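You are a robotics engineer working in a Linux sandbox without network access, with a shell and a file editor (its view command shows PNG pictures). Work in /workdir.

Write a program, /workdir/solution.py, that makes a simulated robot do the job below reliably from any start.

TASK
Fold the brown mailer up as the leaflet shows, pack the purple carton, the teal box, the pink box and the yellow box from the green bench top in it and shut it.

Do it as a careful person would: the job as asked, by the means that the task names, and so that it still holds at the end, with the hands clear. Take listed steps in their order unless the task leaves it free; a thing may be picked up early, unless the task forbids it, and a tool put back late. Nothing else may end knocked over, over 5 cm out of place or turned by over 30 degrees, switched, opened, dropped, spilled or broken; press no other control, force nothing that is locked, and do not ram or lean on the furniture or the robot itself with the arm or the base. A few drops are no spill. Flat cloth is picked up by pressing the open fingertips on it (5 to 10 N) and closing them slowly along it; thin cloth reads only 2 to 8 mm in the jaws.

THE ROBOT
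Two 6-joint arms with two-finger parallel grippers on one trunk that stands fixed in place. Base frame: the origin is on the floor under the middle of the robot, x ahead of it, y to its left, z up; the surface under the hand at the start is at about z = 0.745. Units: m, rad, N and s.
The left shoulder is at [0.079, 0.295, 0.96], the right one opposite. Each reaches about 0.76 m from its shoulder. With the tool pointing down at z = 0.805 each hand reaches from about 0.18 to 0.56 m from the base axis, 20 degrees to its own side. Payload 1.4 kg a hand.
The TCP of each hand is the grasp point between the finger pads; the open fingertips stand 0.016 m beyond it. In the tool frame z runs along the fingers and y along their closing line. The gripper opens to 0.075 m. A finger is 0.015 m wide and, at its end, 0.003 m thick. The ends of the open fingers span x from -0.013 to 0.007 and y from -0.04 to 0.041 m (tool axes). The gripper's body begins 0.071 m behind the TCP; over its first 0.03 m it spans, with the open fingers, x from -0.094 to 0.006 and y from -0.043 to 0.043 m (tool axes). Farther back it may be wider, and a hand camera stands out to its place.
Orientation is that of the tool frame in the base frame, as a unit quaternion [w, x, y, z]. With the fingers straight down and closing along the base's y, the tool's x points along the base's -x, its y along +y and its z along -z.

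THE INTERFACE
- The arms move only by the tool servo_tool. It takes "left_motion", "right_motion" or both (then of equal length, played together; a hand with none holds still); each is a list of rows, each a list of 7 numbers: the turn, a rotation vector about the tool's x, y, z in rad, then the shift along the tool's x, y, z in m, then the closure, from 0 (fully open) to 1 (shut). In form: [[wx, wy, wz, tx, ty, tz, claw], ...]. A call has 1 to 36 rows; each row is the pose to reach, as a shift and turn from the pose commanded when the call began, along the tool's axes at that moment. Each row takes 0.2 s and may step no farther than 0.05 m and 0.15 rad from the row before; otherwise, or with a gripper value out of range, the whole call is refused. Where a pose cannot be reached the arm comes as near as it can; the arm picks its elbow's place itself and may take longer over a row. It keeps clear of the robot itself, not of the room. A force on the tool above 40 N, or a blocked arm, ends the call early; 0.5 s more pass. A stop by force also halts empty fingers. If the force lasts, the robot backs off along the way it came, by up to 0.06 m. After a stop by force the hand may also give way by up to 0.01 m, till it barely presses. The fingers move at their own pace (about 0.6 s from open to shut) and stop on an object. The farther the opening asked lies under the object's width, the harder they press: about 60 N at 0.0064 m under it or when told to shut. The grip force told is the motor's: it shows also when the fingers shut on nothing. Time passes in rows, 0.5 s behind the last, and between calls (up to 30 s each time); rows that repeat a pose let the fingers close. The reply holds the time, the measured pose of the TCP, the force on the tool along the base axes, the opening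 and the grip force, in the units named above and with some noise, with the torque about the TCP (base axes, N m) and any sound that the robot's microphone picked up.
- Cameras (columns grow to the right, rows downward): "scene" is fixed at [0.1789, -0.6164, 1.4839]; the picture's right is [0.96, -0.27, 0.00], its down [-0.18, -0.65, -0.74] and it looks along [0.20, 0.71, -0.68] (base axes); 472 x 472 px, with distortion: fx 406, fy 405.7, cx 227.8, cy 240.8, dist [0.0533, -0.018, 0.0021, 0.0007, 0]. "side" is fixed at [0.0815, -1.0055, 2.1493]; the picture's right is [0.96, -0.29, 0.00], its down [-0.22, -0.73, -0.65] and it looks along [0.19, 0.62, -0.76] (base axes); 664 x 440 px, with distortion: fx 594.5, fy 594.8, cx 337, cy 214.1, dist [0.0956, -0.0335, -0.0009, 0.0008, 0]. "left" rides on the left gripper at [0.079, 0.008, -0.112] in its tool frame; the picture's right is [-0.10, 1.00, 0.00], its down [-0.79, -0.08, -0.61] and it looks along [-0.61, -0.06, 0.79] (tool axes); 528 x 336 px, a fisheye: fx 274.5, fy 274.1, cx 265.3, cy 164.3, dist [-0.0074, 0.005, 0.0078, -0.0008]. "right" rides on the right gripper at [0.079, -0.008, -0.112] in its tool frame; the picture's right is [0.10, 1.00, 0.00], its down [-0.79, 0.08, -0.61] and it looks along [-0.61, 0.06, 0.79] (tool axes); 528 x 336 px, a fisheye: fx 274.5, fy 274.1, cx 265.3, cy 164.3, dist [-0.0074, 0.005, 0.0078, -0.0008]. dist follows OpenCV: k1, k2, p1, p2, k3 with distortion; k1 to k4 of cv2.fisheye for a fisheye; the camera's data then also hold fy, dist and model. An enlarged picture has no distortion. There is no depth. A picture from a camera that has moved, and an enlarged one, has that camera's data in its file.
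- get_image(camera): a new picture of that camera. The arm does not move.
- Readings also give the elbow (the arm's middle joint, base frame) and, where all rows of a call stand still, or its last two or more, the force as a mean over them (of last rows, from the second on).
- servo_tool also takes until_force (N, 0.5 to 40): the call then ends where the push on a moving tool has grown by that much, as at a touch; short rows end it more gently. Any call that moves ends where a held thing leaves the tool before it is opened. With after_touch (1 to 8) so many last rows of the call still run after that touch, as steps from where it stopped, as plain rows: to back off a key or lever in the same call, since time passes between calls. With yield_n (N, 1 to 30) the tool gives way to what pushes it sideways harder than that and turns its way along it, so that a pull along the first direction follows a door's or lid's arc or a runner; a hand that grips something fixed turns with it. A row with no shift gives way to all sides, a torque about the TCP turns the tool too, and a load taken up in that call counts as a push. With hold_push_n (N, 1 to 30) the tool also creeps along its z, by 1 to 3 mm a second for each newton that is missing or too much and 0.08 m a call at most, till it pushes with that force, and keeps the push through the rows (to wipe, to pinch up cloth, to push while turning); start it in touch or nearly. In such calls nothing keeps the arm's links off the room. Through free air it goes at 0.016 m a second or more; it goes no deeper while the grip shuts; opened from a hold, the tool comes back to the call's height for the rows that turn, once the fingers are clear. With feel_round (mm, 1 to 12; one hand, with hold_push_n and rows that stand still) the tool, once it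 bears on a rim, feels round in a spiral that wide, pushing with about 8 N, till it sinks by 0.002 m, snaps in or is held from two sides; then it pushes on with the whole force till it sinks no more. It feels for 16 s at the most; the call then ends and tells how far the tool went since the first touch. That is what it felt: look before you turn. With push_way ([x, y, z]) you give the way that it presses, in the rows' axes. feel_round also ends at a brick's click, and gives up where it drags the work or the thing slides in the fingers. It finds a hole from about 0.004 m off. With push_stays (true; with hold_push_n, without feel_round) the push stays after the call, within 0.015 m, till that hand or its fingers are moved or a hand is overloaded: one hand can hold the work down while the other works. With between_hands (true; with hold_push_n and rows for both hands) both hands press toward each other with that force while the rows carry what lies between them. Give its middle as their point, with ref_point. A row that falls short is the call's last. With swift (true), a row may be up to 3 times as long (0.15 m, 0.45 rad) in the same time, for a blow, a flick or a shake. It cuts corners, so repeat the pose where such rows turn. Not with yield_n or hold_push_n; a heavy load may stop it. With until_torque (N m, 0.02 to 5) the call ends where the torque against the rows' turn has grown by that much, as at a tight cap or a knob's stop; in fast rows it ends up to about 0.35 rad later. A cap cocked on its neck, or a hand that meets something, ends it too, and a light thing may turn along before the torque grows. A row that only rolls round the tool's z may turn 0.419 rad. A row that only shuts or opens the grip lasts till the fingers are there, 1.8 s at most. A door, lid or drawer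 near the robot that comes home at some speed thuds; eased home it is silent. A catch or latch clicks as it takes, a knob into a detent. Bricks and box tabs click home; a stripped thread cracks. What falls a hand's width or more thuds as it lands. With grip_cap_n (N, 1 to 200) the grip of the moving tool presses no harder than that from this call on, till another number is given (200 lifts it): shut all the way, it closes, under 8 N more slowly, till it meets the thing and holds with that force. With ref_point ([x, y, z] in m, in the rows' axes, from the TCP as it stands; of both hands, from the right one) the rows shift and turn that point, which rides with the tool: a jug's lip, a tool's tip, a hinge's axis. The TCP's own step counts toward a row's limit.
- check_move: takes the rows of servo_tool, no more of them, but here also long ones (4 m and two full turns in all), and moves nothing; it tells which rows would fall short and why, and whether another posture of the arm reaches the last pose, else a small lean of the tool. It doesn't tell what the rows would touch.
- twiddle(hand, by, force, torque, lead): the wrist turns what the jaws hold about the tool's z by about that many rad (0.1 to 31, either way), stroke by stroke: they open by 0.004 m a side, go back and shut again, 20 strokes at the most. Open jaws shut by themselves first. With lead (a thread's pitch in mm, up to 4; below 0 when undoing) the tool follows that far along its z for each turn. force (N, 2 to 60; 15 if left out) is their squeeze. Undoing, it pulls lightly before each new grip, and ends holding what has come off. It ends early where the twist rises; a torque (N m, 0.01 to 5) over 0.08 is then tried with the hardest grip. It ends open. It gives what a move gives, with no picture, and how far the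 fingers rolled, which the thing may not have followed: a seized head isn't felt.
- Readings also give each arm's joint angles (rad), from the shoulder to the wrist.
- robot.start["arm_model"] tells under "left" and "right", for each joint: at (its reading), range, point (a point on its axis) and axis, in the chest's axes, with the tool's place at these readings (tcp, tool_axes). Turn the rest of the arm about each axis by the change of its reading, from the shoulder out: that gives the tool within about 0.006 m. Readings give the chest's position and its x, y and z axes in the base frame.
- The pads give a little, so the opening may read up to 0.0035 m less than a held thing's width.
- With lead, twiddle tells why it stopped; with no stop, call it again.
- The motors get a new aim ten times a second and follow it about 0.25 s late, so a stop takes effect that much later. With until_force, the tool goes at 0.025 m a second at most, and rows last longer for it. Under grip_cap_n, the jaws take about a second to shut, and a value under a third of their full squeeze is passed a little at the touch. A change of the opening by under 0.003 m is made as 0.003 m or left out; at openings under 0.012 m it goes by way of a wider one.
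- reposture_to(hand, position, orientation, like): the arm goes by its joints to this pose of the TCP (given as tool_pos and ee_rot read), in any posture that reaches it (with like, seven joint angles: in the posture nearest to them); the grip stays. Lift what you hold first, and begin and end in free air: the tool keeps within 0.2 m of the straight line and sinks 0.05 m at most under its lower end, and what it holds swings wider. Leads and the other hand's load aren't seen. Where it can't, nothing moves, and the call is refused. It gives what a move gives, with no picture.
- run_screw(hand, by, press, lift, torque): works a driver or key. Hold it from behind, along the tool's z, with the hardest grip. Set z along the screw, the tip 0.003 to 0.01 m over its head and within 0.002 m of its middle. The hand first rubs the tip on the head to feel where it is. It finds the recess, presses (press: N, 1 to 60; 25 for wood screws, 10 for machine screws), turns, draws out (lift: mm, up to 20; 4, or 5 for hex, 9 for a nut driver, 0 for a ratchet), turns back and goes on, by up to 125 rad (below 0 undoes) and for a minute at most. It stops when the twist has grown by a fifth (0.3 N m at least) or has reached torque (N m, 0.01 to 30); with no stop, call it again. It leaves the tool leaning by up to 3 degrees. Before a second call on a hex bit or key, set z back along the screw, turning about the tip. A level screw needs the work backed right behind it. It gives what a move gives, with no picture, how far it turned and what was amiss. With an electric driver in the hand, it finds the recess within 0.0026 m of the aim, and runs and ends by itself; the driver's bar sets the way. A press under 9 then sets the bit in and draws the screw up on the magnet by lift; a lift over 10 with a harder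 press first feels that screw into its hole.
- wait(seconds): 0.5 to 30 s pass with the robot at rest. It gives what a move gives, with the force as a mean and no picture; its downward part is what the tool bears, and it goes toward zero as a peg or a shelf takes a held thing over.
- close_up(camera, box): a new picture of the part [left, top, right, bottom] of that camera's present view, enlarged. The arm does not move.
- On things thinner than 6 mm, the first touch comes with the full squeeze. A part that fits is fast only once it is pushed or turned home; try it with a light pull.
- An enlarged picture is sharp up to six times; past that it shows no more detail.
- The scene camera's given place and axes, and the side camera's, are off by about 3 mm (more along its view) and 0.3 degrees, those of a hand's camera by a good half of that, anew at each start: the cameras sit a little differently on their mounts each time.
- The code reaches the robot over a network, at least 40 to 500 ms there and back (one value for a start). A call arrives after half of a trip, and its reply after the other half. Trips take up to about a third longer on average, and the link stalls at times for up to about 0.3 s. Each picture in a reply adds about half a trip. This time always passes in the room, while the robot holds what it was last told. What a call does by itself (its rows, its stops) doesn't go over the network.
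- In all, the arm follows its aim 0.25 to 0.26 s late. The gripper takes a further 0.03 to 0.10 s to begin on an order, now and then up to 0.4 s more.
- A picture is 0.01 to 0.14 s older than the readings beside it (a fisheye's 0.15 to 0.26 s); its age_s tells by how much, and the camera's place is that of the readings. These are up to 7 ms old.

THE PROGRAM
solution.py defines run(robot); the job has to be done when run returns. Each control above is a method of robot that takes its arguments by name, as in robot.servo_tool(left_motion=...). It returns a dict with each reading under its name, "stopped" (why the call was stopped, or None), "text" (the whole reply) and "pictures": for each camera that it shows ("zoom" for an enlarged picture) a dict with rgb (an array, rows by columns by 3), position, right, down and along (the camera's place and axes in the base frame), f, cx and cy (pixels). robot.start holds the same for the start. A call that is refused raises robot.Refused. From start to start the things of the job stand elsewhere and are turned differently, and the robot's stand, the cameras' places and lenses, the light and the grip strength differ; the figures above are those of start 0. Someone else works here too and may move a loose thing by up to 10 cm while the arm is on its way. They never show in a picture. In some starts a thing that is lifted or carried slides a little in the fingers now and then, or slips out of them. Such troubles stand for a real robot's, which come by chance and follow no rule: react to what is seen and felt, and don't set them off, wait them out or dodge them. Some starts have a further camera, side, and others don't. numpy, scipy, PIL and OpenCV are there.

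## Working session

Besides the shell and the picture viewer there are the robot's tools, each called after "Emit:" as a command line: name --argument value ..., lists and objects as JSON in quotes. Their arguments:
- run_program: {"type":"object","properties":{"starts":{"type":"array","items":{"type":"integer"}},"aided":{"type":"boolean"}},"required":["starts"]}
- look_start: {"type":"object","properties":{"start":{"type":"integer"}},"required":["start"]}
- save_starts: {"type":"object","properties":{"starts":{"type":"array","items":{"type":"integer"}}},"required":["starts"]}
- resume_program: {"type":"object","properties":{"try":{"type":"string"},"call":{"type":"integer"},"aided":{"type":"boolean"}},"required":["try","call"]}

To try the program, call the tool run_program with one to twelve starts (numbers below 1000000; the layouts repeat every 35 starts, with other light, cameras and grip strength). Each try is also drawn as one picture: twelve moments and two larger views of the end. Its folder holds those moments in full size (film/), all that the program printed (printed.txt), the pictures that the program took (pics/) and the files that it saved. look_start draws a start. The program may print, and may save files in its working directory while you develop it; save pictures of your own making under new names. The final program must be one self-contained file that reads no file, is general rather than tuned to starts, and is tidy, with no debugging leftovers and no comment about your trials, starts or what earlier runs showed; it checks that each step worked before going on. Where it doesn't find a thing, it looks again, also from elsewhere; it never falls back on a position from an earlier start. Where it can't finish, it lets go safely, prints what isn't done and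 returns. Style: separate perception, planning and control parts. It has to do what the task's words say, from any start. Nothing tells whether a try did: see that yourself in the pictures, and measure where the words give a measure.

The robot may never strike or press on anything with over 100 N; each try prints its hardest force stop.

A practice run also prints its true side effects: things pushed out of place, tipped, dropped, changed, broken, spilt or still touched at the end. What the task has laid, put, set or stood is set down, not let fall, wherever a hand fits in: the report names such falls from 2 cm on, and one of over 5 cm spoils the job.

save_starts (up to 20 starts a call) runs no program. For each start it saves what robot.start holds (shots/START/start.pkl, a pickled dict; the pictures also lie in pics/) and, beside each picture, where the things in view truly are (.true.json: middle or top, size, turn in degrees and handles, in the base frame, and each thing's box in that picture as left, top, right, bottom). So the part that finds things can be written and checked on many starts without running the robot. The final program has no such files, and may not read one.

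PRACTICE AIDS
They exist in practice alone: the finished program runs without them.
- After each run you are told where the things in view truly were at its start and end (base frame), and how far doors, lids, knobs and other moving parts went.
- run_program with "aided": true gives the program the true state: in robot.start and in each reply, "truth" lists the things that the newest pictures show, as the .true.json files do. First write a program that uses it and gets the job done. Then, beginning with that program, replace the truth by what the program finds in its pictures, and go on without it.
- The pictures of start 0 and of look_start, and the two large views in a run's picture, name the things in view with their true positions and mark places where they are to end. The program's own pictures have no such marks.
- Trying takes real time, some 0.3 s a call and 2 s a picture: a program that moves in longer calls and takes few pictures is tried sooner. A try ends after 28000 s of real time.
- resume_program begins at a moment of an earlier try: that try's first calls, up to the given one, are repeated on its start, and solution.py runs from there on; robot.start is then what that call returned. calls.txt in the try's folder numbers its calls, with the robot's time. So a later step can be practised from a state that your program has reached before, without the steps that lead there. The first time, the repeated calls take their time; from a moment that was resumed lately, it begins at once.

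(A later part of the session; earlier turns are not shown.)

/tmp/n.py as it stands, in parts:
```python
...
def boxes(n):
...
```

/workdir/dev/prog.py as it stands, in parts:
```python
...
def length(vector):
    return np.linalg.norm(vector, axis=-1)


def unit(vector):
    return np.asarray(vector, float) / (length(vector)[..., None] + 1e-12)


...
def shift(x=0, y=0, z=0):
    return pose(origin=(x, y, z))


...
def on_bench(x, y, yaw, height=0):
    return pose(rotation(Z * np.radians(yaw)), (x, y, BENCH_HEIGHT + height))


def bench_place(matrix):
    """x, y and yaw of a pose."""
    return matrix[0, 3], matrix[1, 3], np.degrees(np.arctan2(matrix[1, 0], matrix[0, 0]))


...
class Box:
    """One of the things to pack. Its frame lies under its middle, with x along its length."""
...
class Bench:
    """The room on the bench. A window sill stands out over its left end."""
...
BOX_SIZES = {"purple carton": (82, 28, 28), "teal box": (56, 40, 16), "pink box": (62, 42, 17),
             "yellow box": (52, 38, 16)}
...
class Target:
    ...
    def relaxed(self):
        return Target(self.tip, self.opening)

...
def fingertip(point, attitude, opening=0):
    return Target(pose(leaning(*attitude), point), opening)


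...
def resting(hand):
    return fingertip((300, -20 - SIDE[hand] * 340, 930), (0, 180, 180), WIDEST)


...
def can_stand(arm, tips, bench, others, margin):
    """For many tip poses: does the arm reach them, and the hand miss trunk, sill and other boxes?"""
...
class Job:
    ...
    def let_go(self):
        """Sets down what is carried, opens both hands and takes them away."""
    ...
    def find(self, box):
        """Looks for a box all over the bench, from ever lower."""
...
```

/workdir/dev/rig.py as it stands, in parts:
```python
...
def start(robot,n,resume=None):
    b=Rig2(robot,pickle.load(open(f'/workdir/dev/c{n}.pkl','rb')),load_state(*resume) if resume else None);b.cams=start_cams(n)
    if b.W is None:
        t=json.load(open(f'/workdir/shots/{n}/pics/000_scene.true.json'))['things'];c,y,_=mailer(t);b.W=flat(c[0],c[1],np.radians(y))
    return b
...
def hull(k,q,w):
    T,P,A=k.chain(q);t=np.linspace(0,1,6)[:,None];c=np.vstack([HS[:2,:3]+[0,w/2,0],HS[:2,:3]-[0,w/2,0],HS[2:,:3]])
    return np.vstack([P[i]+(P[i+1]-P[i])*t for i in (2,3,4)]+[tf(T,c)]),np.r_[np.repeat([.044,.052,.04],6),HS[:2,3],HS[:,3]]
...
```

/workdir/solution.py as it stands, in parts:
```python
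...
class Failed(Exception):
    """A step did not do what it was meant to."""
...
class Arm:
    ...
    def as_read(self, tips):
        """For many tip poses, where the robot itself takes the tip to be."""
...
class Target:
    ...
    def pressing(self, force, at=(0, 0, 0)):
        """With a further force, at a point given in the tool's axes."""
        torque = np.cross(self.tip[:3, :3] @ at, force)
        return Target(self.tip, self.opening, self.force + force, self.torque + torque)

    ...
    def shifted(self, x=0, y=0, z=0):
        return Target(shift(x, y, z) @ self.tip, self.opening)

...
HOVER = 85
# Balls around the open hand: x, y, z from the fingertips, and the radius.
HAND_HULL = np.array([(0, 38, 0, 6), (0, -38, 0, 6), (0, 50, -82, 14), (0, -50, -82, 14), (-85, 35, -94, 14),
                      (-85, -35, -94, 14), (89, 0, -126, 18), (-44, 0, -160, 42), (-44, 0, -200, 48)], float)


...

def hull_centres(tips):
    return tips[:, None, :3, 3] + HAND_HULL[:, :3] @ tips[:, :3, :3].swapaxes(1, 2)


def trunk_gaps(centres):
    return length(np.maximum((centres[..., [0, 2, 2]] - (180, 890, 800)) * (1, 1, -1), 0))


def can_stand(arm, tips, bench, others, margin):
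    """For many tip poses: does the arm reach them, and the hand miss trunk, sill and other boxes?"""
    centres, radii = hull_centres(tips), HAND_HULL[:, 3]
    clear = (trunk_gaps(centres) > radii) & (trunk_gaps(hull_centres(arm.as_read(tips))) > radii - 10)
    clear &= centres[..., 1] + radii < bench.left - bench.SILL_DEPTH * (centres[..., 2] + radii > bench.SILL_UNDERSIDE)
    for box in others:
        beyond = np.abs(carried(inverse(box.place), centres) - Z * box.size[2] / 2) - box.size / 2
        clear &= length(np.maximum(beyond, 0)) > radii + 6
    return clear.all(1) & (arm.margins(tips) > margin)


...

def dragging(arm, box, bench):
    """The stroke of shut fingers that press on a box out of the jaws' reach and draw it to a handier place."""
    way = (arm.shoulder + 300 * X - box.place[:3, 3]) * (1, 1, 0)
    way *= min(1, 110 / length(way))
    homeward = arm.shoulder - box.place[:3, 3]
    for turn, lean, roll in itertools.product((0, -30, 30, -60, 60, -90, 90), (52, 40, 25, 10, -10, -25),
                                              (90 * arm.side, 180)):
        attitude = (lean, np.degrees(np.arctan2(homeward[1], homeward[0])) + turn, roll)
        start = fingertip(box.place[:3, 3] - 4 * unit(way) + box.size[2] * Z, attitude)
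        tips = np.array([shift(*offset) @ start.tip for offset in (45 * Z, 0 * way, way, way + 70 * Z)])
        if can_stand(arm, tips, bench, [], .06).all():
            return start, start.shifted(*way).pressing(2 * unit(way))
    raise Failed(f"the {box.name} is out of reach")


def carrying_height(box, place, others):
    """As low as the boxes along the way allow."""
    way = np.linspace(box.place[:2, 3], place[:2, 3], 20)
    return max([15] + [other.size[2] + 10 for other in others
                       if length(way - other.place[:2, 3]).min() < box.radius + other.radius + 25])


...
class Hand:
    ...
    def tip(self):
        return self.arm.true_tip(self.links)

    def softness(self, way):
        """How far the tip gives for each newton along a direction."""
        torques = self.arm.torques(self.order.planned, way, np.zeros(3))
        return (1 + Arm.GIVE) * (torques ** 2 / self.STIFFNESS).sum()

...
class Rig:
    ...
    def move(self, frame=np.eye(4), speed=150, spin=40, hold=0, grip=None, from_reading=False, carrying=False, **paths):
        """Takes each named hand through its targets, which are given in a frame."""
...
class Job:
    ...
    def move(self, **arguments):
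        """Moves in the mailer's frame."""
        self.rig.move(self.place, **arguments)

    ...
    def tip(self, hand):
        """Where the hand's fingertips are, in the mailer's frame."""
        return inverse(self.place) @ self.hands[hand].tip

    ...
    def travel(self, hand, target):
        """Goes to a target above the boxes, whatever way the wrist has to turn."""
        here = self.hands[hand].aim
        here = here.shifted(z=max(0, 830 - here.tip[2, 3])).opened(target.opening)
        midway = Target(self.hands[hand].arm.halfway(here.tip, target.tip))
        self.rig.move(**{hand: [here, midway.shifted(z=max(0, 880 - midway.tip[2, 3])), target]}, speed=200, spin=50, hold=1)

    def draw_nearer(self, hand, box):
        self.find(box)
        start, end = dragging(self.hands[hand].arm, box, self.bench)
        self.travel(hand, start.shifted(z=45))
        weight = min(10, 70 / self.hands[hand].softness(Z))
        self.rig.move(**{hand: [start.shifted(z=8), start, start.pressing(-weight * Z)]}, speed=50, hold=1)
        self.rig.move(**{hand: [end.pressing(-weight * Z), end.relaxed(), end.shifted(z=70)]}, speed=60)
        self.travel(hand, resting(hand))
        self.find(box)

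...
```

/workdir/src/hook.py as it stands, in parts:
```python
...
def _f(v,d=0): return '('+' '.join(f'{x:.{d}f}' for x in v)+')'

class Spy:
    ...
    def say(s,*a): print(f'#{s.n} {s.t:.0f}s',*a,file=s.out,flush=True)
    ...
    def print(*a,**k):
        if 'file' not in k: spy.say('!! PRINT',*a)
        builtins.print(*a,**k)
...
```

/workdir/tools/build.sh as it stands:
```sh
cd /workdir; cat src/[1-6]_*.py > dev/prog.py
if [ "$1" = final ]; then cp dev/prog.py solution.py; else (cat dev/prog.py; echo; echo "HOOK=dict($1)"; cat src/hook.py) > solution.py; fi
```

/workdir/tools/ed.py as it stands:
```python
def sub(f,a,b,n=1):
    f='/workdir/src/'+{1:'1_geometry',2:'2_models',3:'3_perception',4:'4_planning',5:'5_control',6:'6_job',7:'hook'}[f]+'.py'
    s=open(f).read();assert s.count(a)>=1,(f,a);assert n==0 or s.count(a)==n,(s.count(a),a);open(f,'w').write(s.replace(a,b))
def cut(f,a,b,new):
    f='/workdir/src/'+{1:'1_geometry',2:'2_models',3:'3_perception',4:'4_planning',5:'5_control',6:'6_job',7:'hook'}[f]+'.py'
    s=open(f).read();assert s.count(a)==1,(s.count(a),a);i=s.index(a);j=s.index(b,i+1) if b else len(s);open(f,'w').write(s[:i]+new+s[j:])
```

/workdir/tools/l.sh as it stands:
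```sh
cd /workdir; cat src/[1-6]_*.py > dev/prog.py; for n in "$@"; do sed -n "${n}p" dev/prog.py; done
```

```bash
cd /workdir; sed -n 85,112p dev/rig.py; ls notes* 2>/dev/null; grep -rh "trunk\|robot itself\|own body" runs/*/log.txt | sed 's/^#[0-9]* [0-9]*s//' | cut -c1-220 | sort | uniq -c | sort -rn | head -20
```

```text
        """waypoint that puts the pad of the finger lying on the side `toward` at p"""
        T=s.P(p,z,x);sg=np.sign(T[:3,1]@s.D(toward));F=s.D(k.pop('F',(0,0,0)))
        return Wp(off(T,y=-sg*w/2),k.pop('grip',w),F=F,at=(0,sg*w/2,0),**k)
    def T(s,p,z=(0,0,-1),x=(0,-1,0),w=None,F=(0,0,0)): return Wp(s.P(p,z,x),w,F=s.D(F))
def start(robot,n,resume=None):
    b=Rig2(robot,pickle.load(open(f'/workdir/dev/c{n}.pkl','rb')),load_state(*resume) if resume else None);b.cams=start_cams(n)
    if b.W is None:
        t=json.load(open(f'/workdir/shots/{n}/pics/000_scene.true.json'))['things'];c,y,_=mailer(t);b.W=flat(c[0],c[1],np.radians(y))
    return b
def guarded(f):
    def run(robot):
        try: f(robot)
        except Abort: pass
    return run
def lean(a,d): 
    """tool z that points down and by a degrees toward the horizontal direction d"""
    return np.array([d[0]*sd(a),d[1]*sd(a),-cd(a)])
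HS=np.array([[-3,0,5,9],[-15,0,-30,16],[-85,0,-65,16],[-85,35,-78,14],[-85,-35,-78,14],[-20,35,-82,14],[-20,-35,-82,14],[88,0,-110,16],[35,0,-118,8],[-45,0,-125,32]])/1000
def hull(k,q,w):
    T,P,A=k.chain(q);t=np.linspace(0,1,6)[:,None];c=np.vstack([HS[:2,:3]+[0,w/2,0],HS[:2,:3]-[0,w/2,0],HS[2:,:3]])
    return np.vstack([P[i]+(P[i+1]-P[i])*t for i in (2,3,4)]+[tf(T,c)]),np.r_[np.repeat([.044,.052,.04],6),HS[:2,3],HS[:,3]]
def clearance(kin,q,w):
    (a,r),(b,_)=[hull(kin[h],q[h],w[h]) for h in H];return (np.linalg.norm(a[:,None]-b[None],axis=2)-r[:,None]-r[None]).min()*1000
def body_gap(k,q,w):
    p,r=hull(k,q,w);e=np.maximum(p[:,[0,2]]-[.175,.885],0);d=(np.linalg.norm(e,axis=1)-r).min()
    return 1000*min(d,(np.linalg.norm(p[18:]-k.P[1],axis=1)-r[18:]-.075).min())
```

```bash
cd /workdir; cat > /tmp/map2.py <<'EOF'
import sys; sys.path[:0]=['tools','dev']
from q import *
bench=Bench(145,630,600)
print(A['right'].low,A['right'].high)
def options(arm,box):
    way = (arm.shoulder + 300 * X - box.place[:3, 3]) * (1, 1, 0)
    way *= min(1, 110 / length(way))
    homeward = arm.shoulder - box.place[:3, 3]
    out=[]
    for ahead in (-4,4,8,12):
        C=list(itertools.product((0,-30,30,-60,60,-90,90),(52,40,25,10,-10,-25,-35,-45,-55),(90*arm.side,180,-90*arm.side,0)))
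        tips=np.array([[shift(*o)@fingertip(box.place[:3,3]+ahead*unit(way)+box.size[2]*Z,(l,np.degrees(np.arctan2(homeward[1],homeward[0]))+t,r)).tip for o in (45*Z,0*way,way,way+70*Z)] for t,l,r in C])
        ok=can_stand(arm,tips.reshape(-1,4,4),bench,[],.06).reshape(-1,4).all(1)
        out.append((ahead,[c for c,k in zip(C,ok) if k]))
    return out
for x in (180,170,160):
  for y in (-400,-300,-220,-122,-40,0,122,300):
    box=Box('teal box',BOX_SIZES['teal box']);box.place=on_bench(x,y,0)
    h='left' if y>-35 else 'right'
    print(x,y,[(a,len(c),c[:2]) for a,c in options(A[h],box)])
EOF
time python3 /tmp/map2.py
```

```text
[-2.5831 -1.5359  0.4    -1.5359  0.0349 -2.0595] [3.0194 2.0595 3.0543 1.5359 3.1067 2.0595]
180 -400 [(-4, 0, []), (4, 0, []), (8, 0, []), (12, 0, [])]
180 -300 [(-4, 0, []), (4, 0, []), (8, 2, [(0, -25, 180), (0, -35, 180)]), (12, 2, [(0, -25, 180), (0, -35, 180)])]
180 -220 [(-4, 0, []), (4, 0, []), (8, 0, []), (12, 2, [(-30, -25, 180), (-30, -35, 180)])]
180 -122 [(-4, 0, []), (4, 0, []), (8, 0, []), (12, 0, [])]
180 -40 [(-4, 0, []), (4, 0, []), (8, 0, []), (12, 0, [])]
180 0 [(-4, 0, []), (4, 0, []), (8, 0, []), (12, 0, [])]
180 122 [(-4, 0, []), (4, 0, []), (8, 0, []), (12, 0, [])]
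180 300 [(-4, 0, []), (4, 0, []), (8, 2, [(0, -25, 180), (0, -35, 180)]), (12, 2, [(0, -25, 180), (0, -35, 180)])]
170 -400 [(-4, 0, []), (4, 0, []), (8, 0, []), (12, 0, [])]
170 -300 [(-4, 0, []), (4, 0, []), (8, 0, []), (12, 0, [])]
170 -220 [(-4, 0, []), (4, 0, []), (8, 0, []), (12, 0, [])]
170 -122 [(-4, 0, []), (4, 0, []), (8, 0, []), (12, 0, [])]
170 -40 [(-4, 0, []), (4, 0, []), (8, 0, []), (12, 0, [])]
170 0 [(-4, 0, []), (4, 0, []), (8, 0, []), (12, 0, [])]
170 122 [(-4, 0, []), (4, 0, []), (8, 0, []), (12, 0, [])]
170 300 [(-4, 0, []), (4, 0, []), (8, 0, []), (12, 0, [])]
160 -400 [(-4, 0, []), (4, 0, []), (8, 0, []), (12, 0, [])]
160 -300 [(-4, 0, []), (4, 0, []), (8, 0, []), (12, 0, [])]
160 -220 [(-4, 0, []), (4, 0, []), (8, 0, []), (12, 0, [])]
160 -122 [(-4, 0, []), (4, 0, []), (8, 0, []), (12, 0, [])]
160 -40 [(-4, 0, []), (4, 0, []), (8, 0, []), (12, 0, [])]
160 0 [(-4, 0, []), (4, 0, []), (8, 0, []), (12, 0, [])]
160 122 [(-4, 0, []), (4, 0, []), (8, 0, []), (12, 0, [])]
160 300 [(-4, 0, []), (4, 0, []), (8, 0, []), (12, 0, [])]
real	0m7.340s
user	0m7.436s
sys	0m0.072s
```

```bash
cd /workdir; cat > /tmp/map2.py <<'EOF'
import sys; sys.path[:0]=['tools','dev']
from q import *
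import prog
bench=Bench(145,630,600)
H=prog.HAND_HULL
H[:4]=[(0,3,0,6),(0,-3,0,6),(-10,35,-88,14),(-10,-35,-88,14)]
def options(arm,box):
    way = (arm.shoulder + 300 * X - box.place[:3, 3]) * (1, 1, 0)
    way *= min(1, 110 / length(way))
    homeward = arm.shoulder - box.place[:3, 3]
    out=[]
    for ahead in (-4,4,10):
        C=list(itertools.product((0,-30,30,-60,60,-90,90),(52,40,25,10,-10,-25,-35,-45,-55),(90*arm.side,180,-90*arm.side,0)))
        tips=np.array([[shift(*o)@fingertip(box.place[:3,3]+ahead*unit(way)+box.size[2]*Z,(l,np.degrees(np.arctan2(homeward[1],homeward[0]))+t,r)).tip for o in (.3*way+25*Z,8*Z,0*way,way,way+70*Z)] for t,l,r in C])
        ok=can_stand(arm,tips.reshape(-1,4,4),bench,[],.06).reshape(-1,5).all(1)
        out.append((ahead,[c for c,k in zip(C,ok) if k]))
    return out
for x in (190,180,170,160):
  for y in (-400,-300,-220,-122,-40,0,122,300):
    box=Box('teal box',BOX_SIZES['teal box']);box.place=on_bench(x,y,0)
    h='left' if y>-35 else 'right'
    print(x,y,[(a,len(c),c[:2]) for a,c in options(A[h],box)])
EOF
time python3 /tmp/map2.py
```

```text
190 -400 [(-4, 17, [(0, -25, 180), (0, -35, 180)]), (4, 18, [(0, -25, 180), (0, -35, 180)]), (10, 22, [(0, -25, 180), (0, -35, 90)])]
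190 -300 [(-4, 12, [(0, -25, 180), (0, -35, 90)]), (4, 16, [(0, -25, 90), (0, -25, 180)]), (10, 20, [(0, -25, 90), (0, -25, 180)])]
190 -220 [(-4, 14, [(0, -25, 180), (0, -35, 180)]), (4, 20, [(0, -25, 180), (0, -35, 180)]), (10, 21, [(0, -25, 180), (0, -35, 180)])]
190 -122 [(-4, 22, [(0, -45, 180), (-30, -25, 180)]), (4, 23, [(0, -35, 180), (0, -45, 180)]), (10, 24, [(0, -25, 180), (0, -35, 180)])]
190 -40 [(-4, 20, [(-30, -25, 180), (-30, -35, 180)]), (4, 23, [(-30, -25, 180), (-30, -35, 180)]), (10, 22, [(-30, -25, 180), (-30, -35, 180)])]
190 0 [(-4, 20, [(30, -25, 180), (-60, 52, 0)]), (4, 19, [(30, -25, 180), (-60, 52, 0)]), (10, 21, [(30, -25, 180), (30, -35, 90)])]
190 122 [(-4, 22, [(0, -45, 180), (30, -25, 180)]), (4, 23, [(0, -35, 180), (0, -45, 180)]), (10, 24, [(0, -25, 180), (0, -35, 180)])]
190 300 [(-4, 12, [(0, -25, 180), (0, -35, -90)]), (4, 16, [(0, -25, -90), (0, -25, 180)]), (10, 20, [(0, -25, -90), (0, -25, 180)])]
180 -400 [(-4, 12, [(0, -35, 180), (0, -45, 180)]), (4, 16, [(0, -25, 180), (0, -35, 180)]), (10, 19, [(0, -25, 180), (0, -35, 180)])]
180 -300 [(-4, 10, [(0, -25, 180), (0, -35, 90)]), (4, 10, [(0, -25, 180), (0, -35, 90)]), (10, 16, [(0, -25, 90), (0, -25, 180)])]
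180 -220 [(-4, 12, [(0, -25, 180), (0, -35, 180)]), (4, 13, [(0, -25, 180), (0, -35, 180)]), (10, 16, [(0, -25, 180), (0, -35, 180)])]
180 -122 [(-4, 19, [(-30, -25, 180), (-30, -35, 180)]), (4, 20, [(-30, -25, 180), (-30, -35, 180)]), (10, 19, [(0, -45, 180), (-30, -25, 180)])]
180 -40 [(-4, 17, [(-30, -25, 180), (-30, -35, 180)]), (4, 18, [(-30, -25, 180), (-30, -35, 180)]), (10, 18, [(-30, -25, 180), (-30, -35, 180)])]
180 0 [(-4, 15, [(-60, 52, 0), (60, -25, 180)]), (4, 18, [(30, -25, 180), (-60, 52, 0)]), (10, 17, [(30, -25, 180), (-60, 52, 0)])]
180 122 [(-4, 19, [(30, -25, 180), (30, -35, 180)]), (4, 20, [(30, -25, 180), (30, -35, 180)]), (10, 19, [(0, -45, 180), (30, -25, 180)])]
180 300 [(-4, 10, [(0, -25, 180), (0, -35, -90)]), (4, 10, [(0, -25, 180), (0, -35, -90)]), (10, 16, [(0, -25, -90), (0, -25, 180)])]
170 -400 [(-4, 8, [(0, -45, 180), (30, -25, 180)]), (4, 12, [(0, -45, 180), (30, -25, 180)]), (10, 14, [(0, -35, 180), (0, -45, 180)])]
170 -300 [(-4, 8, [(0, -25, 180), (0, -35, 180)]), (4, 12, [(0, -25, 180), (0, -35, 90)]), (10, 11, [(0, -25, 180), (0, -35, 90)])]
170 -220 [(-4, 7, [(0, -45, 180), (-30, -25, 180)]), (4, 10, [(0, -35, 180), (0, -45, 180)]), (10, 14, [(0, -25, 180), (0, -35, 180)])]
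170 -122 [(-4, 13, [(-30, -35, 180), (-60, -25, 180)]), (4, 16, [(-30, -25, 180), (-30, -35, 180)]), (10, 19, [(-30, -25, 180), (-30, -35, 180)])]
170 -40 [(-4, 14, [(-60, -25, 180), (-60, -35, 180)]), (4, 15, [(-30, -35, 180), (-60, -25, 180)]), (10, 15, [(-30, -35, 180), (-60, -25, 180)])]
170 0 [(-4, 13, [(60, -25, 180), (60, -35, 180)]), (4, 15, [(30, -35, 180), (60, -25, 180)]), (10, 15, [(30, -35, 180), (-60, 52, 0)])]
170 122 [(-4, 13, [(30, -35, 180), (60, -25, 180)]), (4, 16, [(30, -25, 180), (30, -35, 180)]), (10, 19, [(30, -25, 180), (30, -35, 180)])]
170 300 [(-4, 8, [(0, -25, 180), (0, -35, 180)]), (4, 12, [(0, -25, 180), (0, -35, -90)]), (10, 11, [(0, -25, 180), (0, -35, -90)])]
160 -400 [(-4, 6, [(30, -35, 180), (30, -45, 90)]), (4, 8, [(30, -25, 180), (30, -35, 180)]), (10, 8, [(30, -25, 180), (30, -35, 180)])]
160 -300 [(-4, 5, [(0, -25, 180), (0, -35, 180)]), (4, 6, [(0, -25, 180), (0, -35, 180)]), (10, 8, [(0, -25, 180), (0, -35, 180)])]
160 -220 [(-4, 7, [(-30, -25, 180), (-30, -35, 180)]), (4, 8, [(0, -45, 180), (-30, -25, 180)]), (10, 7, [(0, -45, 180), (-30, -25, 180)])]
160 -122 [(-4, 12, [(-30, -45, 180), (-60, -25, 180)]), (4, 13, [(-30, -35, 180), (-60, -25, 180)]), (10, 14, [(-30, -35, 180), (-60, -25, 180)])]
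160 -40 [(-4, 11, [(-60, -25, 180), (-60, -35, 180)]), (4, 11, [(-60, -25, 180), (-60, -35, 180)]), (10, 13, [(-60, -25, 180), (-60, -35, 180)])]
160 0 [(-4, 10, [(60, -25, 180), (60, -35, 180)]), (4, 12, [(60, -25, 180), (60, -35, 180)]), (10, 13, [(60, -25, 180), (60, -35, 180)])]
160 122 [(-4, 12, [(30, -45, 180), (60, -25, 180)]), (4, 13, [(30, -35, 180), (60, -25, 180)]), (10, 14, [(30, -35, 180), (60, -25, 180)])]
160 300 [(-4, 5, [(0, -25, 180), (0, -35, 180)]), (4, 6, [(0, -25, 180), (0, -35, 180)]), (10, 8, [(0, -25, 180), (0, -35, 180)])]
real	0m9.376s
user	0m9.475s
sys	0m0.076s
```

```bash
cd /workdir; ls runs/088_start131/film; cat runs/088_start131/calls.txt | sed -n '150,215p' | cut -c1-110 | grep -v wait | head -50
```

```text
00_0s.png
01_18s.png
02_42s.png
03_74s.png
04_96s.png
05_120s.png
06_149s.png
07_193s.png
08_222s.png
09_257s.png
10_292s.png
11_329s.png
150 233.3 s servo_tool
152 235.0 s get_image
153 235.5 s get_image
154 236.1 s get_image
155 236.6 s get_image
156 241.1 s servo_tool
158 242.8 s get_image
159 243.3 s get_image
160 243.9 s get_image
161 244.4 s get_image
162 247.9 s servo_tool
164 249.6 s get_image
165 250.1 s get_image
166 250.7 s get_image
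167 251.2 s get_image
168 254.1 s servo_tool
170 255.8 s get_image
171 256.3 s get_image
172 256.9 s get_image
173 257.4 s get_image
174 260.8 s servo_tool
176 262.6 s get_image
177 263.1 s get_image
178 263.7 s get_image
179 264.3 s get_image
180 268.3 s servo_tool
182 270.1 s get_image
183 270.7 s get_image
184 271.2 s get_image
185 271.8 s get_image
186 276.3 s servo_tool
188 277.9 s get_image
189 278.5 s get_image
190 279.0 s get_image
191 279.6 s get_image
192 281.8 s servo_tool
193 282.9 s servo_tool
194 284.0 s servo_tool
195 285.1 s servo_tool
196 289.0 s servo_tool
198 290.7 s get_image
199 291.3 s get_image
200 291.9 s get_image
201 292.4 s get_image
202 296.9 s servo_tool
204 298.5 s get_image
205 299.1 s get_image
206 299.6 s get_image
207 300.1 s get_image
208 302.3 s servo_tool
```

```bash
cd /workdir; cp -r src src_088; cp solution.py solution_088.py; python3 - <<'EOF'
import sys; sys.path.insert(0,'tools')
from ed import *
sub(4,'''# Balls around the open hand: x, y, z from the fingertips, and the radius.
HAND_HULL = np.array([(0, 38, 0, 6), (0, -38, 0, 6), (0, 50, -82, 14), (0, -50, -82, 14), (-85, 35, -94, 14),
                      (-85, -35, -94, 14), (89, 0, -126, 18), (-44, 0, -160, 42), (-44, 0, -200, 48)], float)
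''','''# Balls around the hand: x, y, z from the fingertips, and the radius.
WRIST = [(-85, 35, -94, 14), (-85, -35, -94, 14), (89, 0, -126, 18), (-44, 0, -160, 42), (-44, 0, -200, 48)]
OPEN_HAND = np.array([(0, 38, 0, 6), (0, -38, 0, 6), (0, 50, -82, 14), (0, -50, -82, 14), *WRIST], float)
SHUT_HAND = np.array([(0, 0, 0, 8), (-4, 0, -30, 12), (-6, 0, -55, 14), (-8, 35, -88, 14), (-8, -35, -88, 14),
                      (50, 0, -128, 10), *WRIST], float)
''')
sub(4,'''def hull_centres(tips):
    return tips[:, None, :3, 3] + HAND_HULL[:, :3] @ tips[:, :3, :3].swapaxes(1, 2)
''','''def hull_centres(tips, hull):
    return tips[:, None, :3, 3] + hull[:, :3] @ tips[:, :3, :3].swapaxes(1, 2)
''')
sub(4,'''def can_stand(arm, tips, bench, others, margin):''','''def can_stand(arm, tips, bench, others, margin, hull=OPEN_HAND):''')
sub(4,'''    centres, radii = hull_centres(tips), HAND_HULL[:, 3]
    clear = (trunk_gaps(centres) > radii) & (trunk_gaps(hull_centres(arm.as_read(tips))) > radii - 10)''','''    centres, radii = hull_centres(tips, hull), hull[:, 3]
    clear = (trunk_gaps(centres) > radii) & (trunk_gaps(hull_centres(arm.as_read(tips), hull)) > radii - 10)''')
cut(4,'def dragging(','def carrying_height','''def dragging(arm, box, bench):
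    """How shut fingers come to a box out of the jaws' reach, where they press on it and where they draw it to."""
    way = (arm.shoulder + 300 * X - box.place[:3, 3]) * (1, 1, 0)
    way *= min(1, 110 / length(way))
    homeward = arm.shoulder - box.place[:3, 3]
    azimuth = np.degrees(np.arctan2(homeward[1], homeward[0]))
    attitudes = [(lean, azimuth + turn, roll) for turn in (0, -30, 30, -60, 60, -90, 90)
                 for lean in (52, 40, 25, 10, -10, -25, -35, -45) for roll in (90 * arm.side, 180)]
    offsets = [.3 * way + 30 * Z, 8 * Z, 0 * way, way, way + 70 * Z]
    for spare, ahead in itertools.product((12, 6, 0), (-4, 2, 8)):
        point = box.place[:3, 3] + ahead * unit(way) + box.size[2] * Z
        paths = [[fingertip(point + offset, attitude) for offset in offsets] for attitude in attitudes]
        tips = np.array([target.tip for path in paths for target in path])
        usable = can_stand(arm, tips, bench, [], .06, SHUT_HAND + (0, 0, 0, spare)).reshape(len(paths), -1).all(1)
        if usable.any():
            *approach, start, end, above = paths[usable.argmax()]
            return [above, *approach], start, end.pressing(2 * unit(way))
    raise Failed(f"the {box.name} is out of reach")


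''')
sub(6,'''        start, end = dragging(self.hands[hand].arm, box, self.bench)
        self.travel(hand, start.shifted(z=45))
        weight = min(10, 70 / self.hands[hand].softness(Z))
        self.rig.move(**{hand: [start.shifted(z=8), start, start.pressing(-weight * Z)]}, speed=50, hold=1)
''','''        approach, start, end = dragging(self.hands[hand].arm, box, self.bench)
        self.travel(hand, approach[0])
        self.rig.move(**{hand: approach}, speed=80)
        weight = min(10, 70 / self.hands[hand].softness(Z))
        self.rig.move(**{hand: [start, start.pressing(-weight * Z)]}, speed=50, hold=1)
''')
EOF
grep -n "HAND_HULL\|hull_centres" src/*.py tools/*.py | head; sh tools/l.sh
cat > /tmp/map3.py <<'EOF'
import sys; sys.path[:0]=['tools','dev']
from q import *
import time
bench=Bench(145,630,600)
def att(t):
    z=t.tip[:3,2]; return f'{np.degrees(np.arccos(-z[2])):.0f}@{np.degrees(np.arctan2(-z[1],-z[0])):.0f}'
for name in ('teal box','purple carton'):
 for x in (200,185,175,165,650,700,740,780):
  out=[]
  for y in (-480,-400,-300,-220,-122,-40,0,122,300,400,480):
    box=Box(name,BOX_SIZES[name]);box.place=on_bench(x,y,0)
    h='left' if y>-35 else 'right'
    t=time.process_time()
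    try: a,s,e=dragging(A[h],box,bench);out.append(att(s)+f'/{s.tip[0,3]-x:.0f}')
    except Failed: out.append('--')
  print(x,*out,f'{time.process_time()-t:.1f}s')
EOF
python3 /tmp/map3.py
```

```text
src/4_planning.py:134:def hull_centres(tips, hull):
src/4_planning.py:144:    centres, radii = hull_centres(tips, hull), hull[:, 3]
src/4_planning.py:145:    clear = (trunk_gaps(centres) > radii) & (trunk_gaps(hull_centres(arm.as_read(tips), hull)) > radii - 10)
200 35@-22/-3 35@-6/-3 35@0/-4 35@-0/-4 35@22/-3 35@32/-2 35@-5/-2 35@-22/-3 35@0/-4 35@6/-3 35@-8/-3 0.0s
185 45@5/-3 45@21/-3 45@-30/-4 45@-27/-4 45@-5/-3 45@-26/-2 45@23/-2 45@5/-3 45@-30/-4 45@-21/-3 45@-5/-3 0.0s
175 45@3/1 45@19/7 35@0/2 45@35/7 45@-3/1 45@-24/5 35@-9/1 45@3/1 35@0/2 45@-19/7 45@-3/1 0.1s
165 45@0/6 45@16/7 45@-30/8 45@-23/7 45@-1/6 45@8/-2 45@19/-2 45@1/6 45@-30/8 45@-16/7 45@-0/6 0.2s
650 52@163/3 52@170/4 52@-180/4 52@-172/4 52@-163/3 52@-156/3 52@153/3 52@163/3 52@-180/4 52@-170/4 52@-163/3 0.0s
700 52@164/4 52@171/4 52@-180/4 52@-173/4 52@-164/4 52@-158/3 52@155/3 52@164/4 52@-180/4 52@-171/4 52@-164/4 0.0s
740 52@165/4 52@172/4 52@-180/4 52@-173/4 52@-165/4 52@-159/-2 -- 52@165/4 52@-180/4 52@-172/4 52@-165/4 0.0s
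780 -- 52@172/4 52@-180/4 52@-174/4 -- -- -- -- 52@-180/4 52@-172/4 -- 0.3s
200 25@-22/-3 25@-36/-3 25@0/-4 25@30/-4 25@22/-3 25@32/-2 25@-35/-2 25@-22/-3 25@0/-4 25@36/-3 25@-8/-3 0.0s
185 35@-25/1 35@-9/2 35@0/2 35@33/2 35@25/1 35@34/4 25@-7/4 35@-25/1 35@0/2 35@9/2 35@-5/1 0.1s
175 45@3/1 45@19/2 25@0/8 45@-25/2 45@-3/1 45@-24/1 35@-9/4 45@3/1 25@0/8 45@-19/2 45@-3/1 0.2s
165 45@0/6 35@-14/7 35@0/8 35@7/7 45@-1/6 45@-22/5 -- 45@1/6 35@0/8 35@14/7 45@-0/6 0.3s
650 52@163/3 52@170/4 52@-180/4 52@-172/4 52@-163/3 52@-156/3 52@153/3 52@163/3 52@-180/4 52@-170/4 52@-163/3 0.0s
700 52@164/4 52@171/4 52@-180/4 52@-173/4 52@-164/4 52@-158/3 52@155/3 52@164/4 52@-180/4 52@-171/4 52@-164/4 0.0s
740 52@165/4 52@172/4 52@-180/4 52@-173/4 52@-165/4 52@-159/3 -- 52@165/4 52@-180/4 52@-172/4 52@-165/4 0.0s
780 -- 52@172/4 52@-180/4 52@-174/4 -- -- -- -- 52@-180/4 52@-172/4 -- 0.3s
```

```bash
cd /workdir; python3 - <<'EOF'
import sys; sys.path.insert(0,'tools')
from ed import *
sub(4,'(52, 40, 25, 10, -10, -25, -35, -45)','(52, 40, 25, 10, -10, -25, -36)')
EOF
sh tools/l.sh; python3 /tmp/map3.py | grep -v '^[67]'; grep -n "HOOK.get('drag')" -A4 src/hook.py; grep -h "BENCH" runs/*_start{4,5,13,16,21,23,25,26,27,32,34,1,6,18}/log.txt 2>/dev/null | wc -l; for n in 1 4 5 6 13 16 18 21 23 25 26 27 32 34; do echo -n "$n: "; grep -h BENCH runs/*_start$n/log.txt runs/*_start$((n+35))/log.txt 2>/dev/null | tail -1; done
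```

```text
200 36@-22/-3 36@-36/-3 36@0/-4 36@30/-4 36@22/-3 36@32/-2 36@-5/-2 36@-22/-3 36@0/-4 36@6/-3 36@-8/-3 0.0s
185 52@35/-3 36@-9/2 36@0/2 36@3/2 36@-5/1 36@4/1 36@23/1 36@5/1 36@0/2 36@9/2 36@-5/-3 0.1s
175 52@33/6 36@-11/2 36@0/2 36@5/2 36@-3/1 36@6/1 36@-9/1 36@3/1 36@0/2 36@11/2 36@-3/1 0.2s
165 52@30/6 36@-14/7 36@0/2 36@37/7 36@29/6 36@8/5 36@-11/4 36@-29/6 36@0/2 36@14/7 36@-0/6 0.3s
200 25@-22/-3 25@-36/-3 25@0/-4 25@30/-4 25@22/-3 25@32/-2 25@-35/-2 25@-22/-3 25@0/-4 25@36/-3 25@-8/-3 0.0s
185 36@-25/1 36@-9/2 36@0/2 36@33/2 36@25/1 25@4/4 25@-7/4 36@-25/1 36@0/2 36@9/2 36@-5/1 0.1s
175 52@33/1 25@-11/7 25@0/8 36@35/7 36@27/6 36@6/5 36@-9/4 36@-27/6 25@0/8 25@11/7 36@-3/6 0.2s
165 52@30/6 36@-14/7 36@0/8 36@7/7 -- -- -- -- 36@0/8 36@14/7 52@-30/6 0.3s
157:                if HOOK.get('drag') and name.startswith('clear'):
158-                    for b in job.boxes.values():
159-                        if b.place[0,3]<250 and abs(b.place[1,3])>290:
160-                            spy.say('!! DRAG',b.colour);job.draw_nearer('left' if b.place[1,3]>0 else 'right',b)
161-                step()
26
1: #65 68s BENCH (185 675 645)
4: #65 72s BENCH (190 675 645)
5: #64 68s BENCH (145 625 535)
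6: #65 78s BENCH (195 680 590)
13: #66 79s BENCH (180 680 595)
16: #64 66s BENCH (150 635 645)
18: #67 83s BENCH (185 680 495)
21: #64 66s BENCH (145 635 490)
23: #66 70s BENCH (150 630 590)
25: #64 69s BENCH (145 615 635)
26: #64 70s BENCH (145 630 555)
27: #65 70s BENCH (145 625 595)
32: #67 76s BENCH (155 645 585)
34: #65 98s BENCH (180 660 585)
```

```bash
cd /workdir; python3 - <<'EOF'
import sys; sys.path.insert(0,'tools')
from ed import *
sub(7,'''                step()
''','''                if HOOK.get('shove') and name.startswith('clear') and length(job.place[:2,3]-(321,26))>25:
                    for h,sg in (('right',-1),('left',1)):
                        b=min([b for b in job.boxes.values() if b.place[1,3]*sg>0],key=lambda b:b.place[0,3])
                        if b.place[0,3]>400: continue
                        v=Box(b.name,b.size);y=np.clip(b.place[1,3],-380,380);v.place=on_bench(job.bench.front+28+8*(b.size[0]>70),y,0)
                        try: ap,st,en=dragging(job.hands[h].arm,v,job.bench)
                        except Failed: spy.say('!! no shove');continue
                        here=st.shifted(*((b.place-v.place)[:3,3]*(1,1,0)))
                        spy.say('!! SHOVE',b.colour,_f(bench_place(b.place)),_f(bench_place(v.place)))
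                        try:
                            job.travel(h,here.shifted(z=60));w=min(10,70/job.hands[h].softness(Z))
                            rig.move(**{h:[here.shifted(z=8),here,here.pressing(-w*Z)]},speed=50,hold=1)
                            rig.move(**{h:[st.pressing(-w*Z),st.relaxed(),*ap[::-1]]},speed=60);job.travel(h,resting(h))
                        except Failed as e: spy.say('!! shove failed',e);job.let_go()
                        job.find(b)
                step()
''')
EOF
sh tools/build.sh "shove=1,last=2,fix=0"
```

```text
(no output)
```

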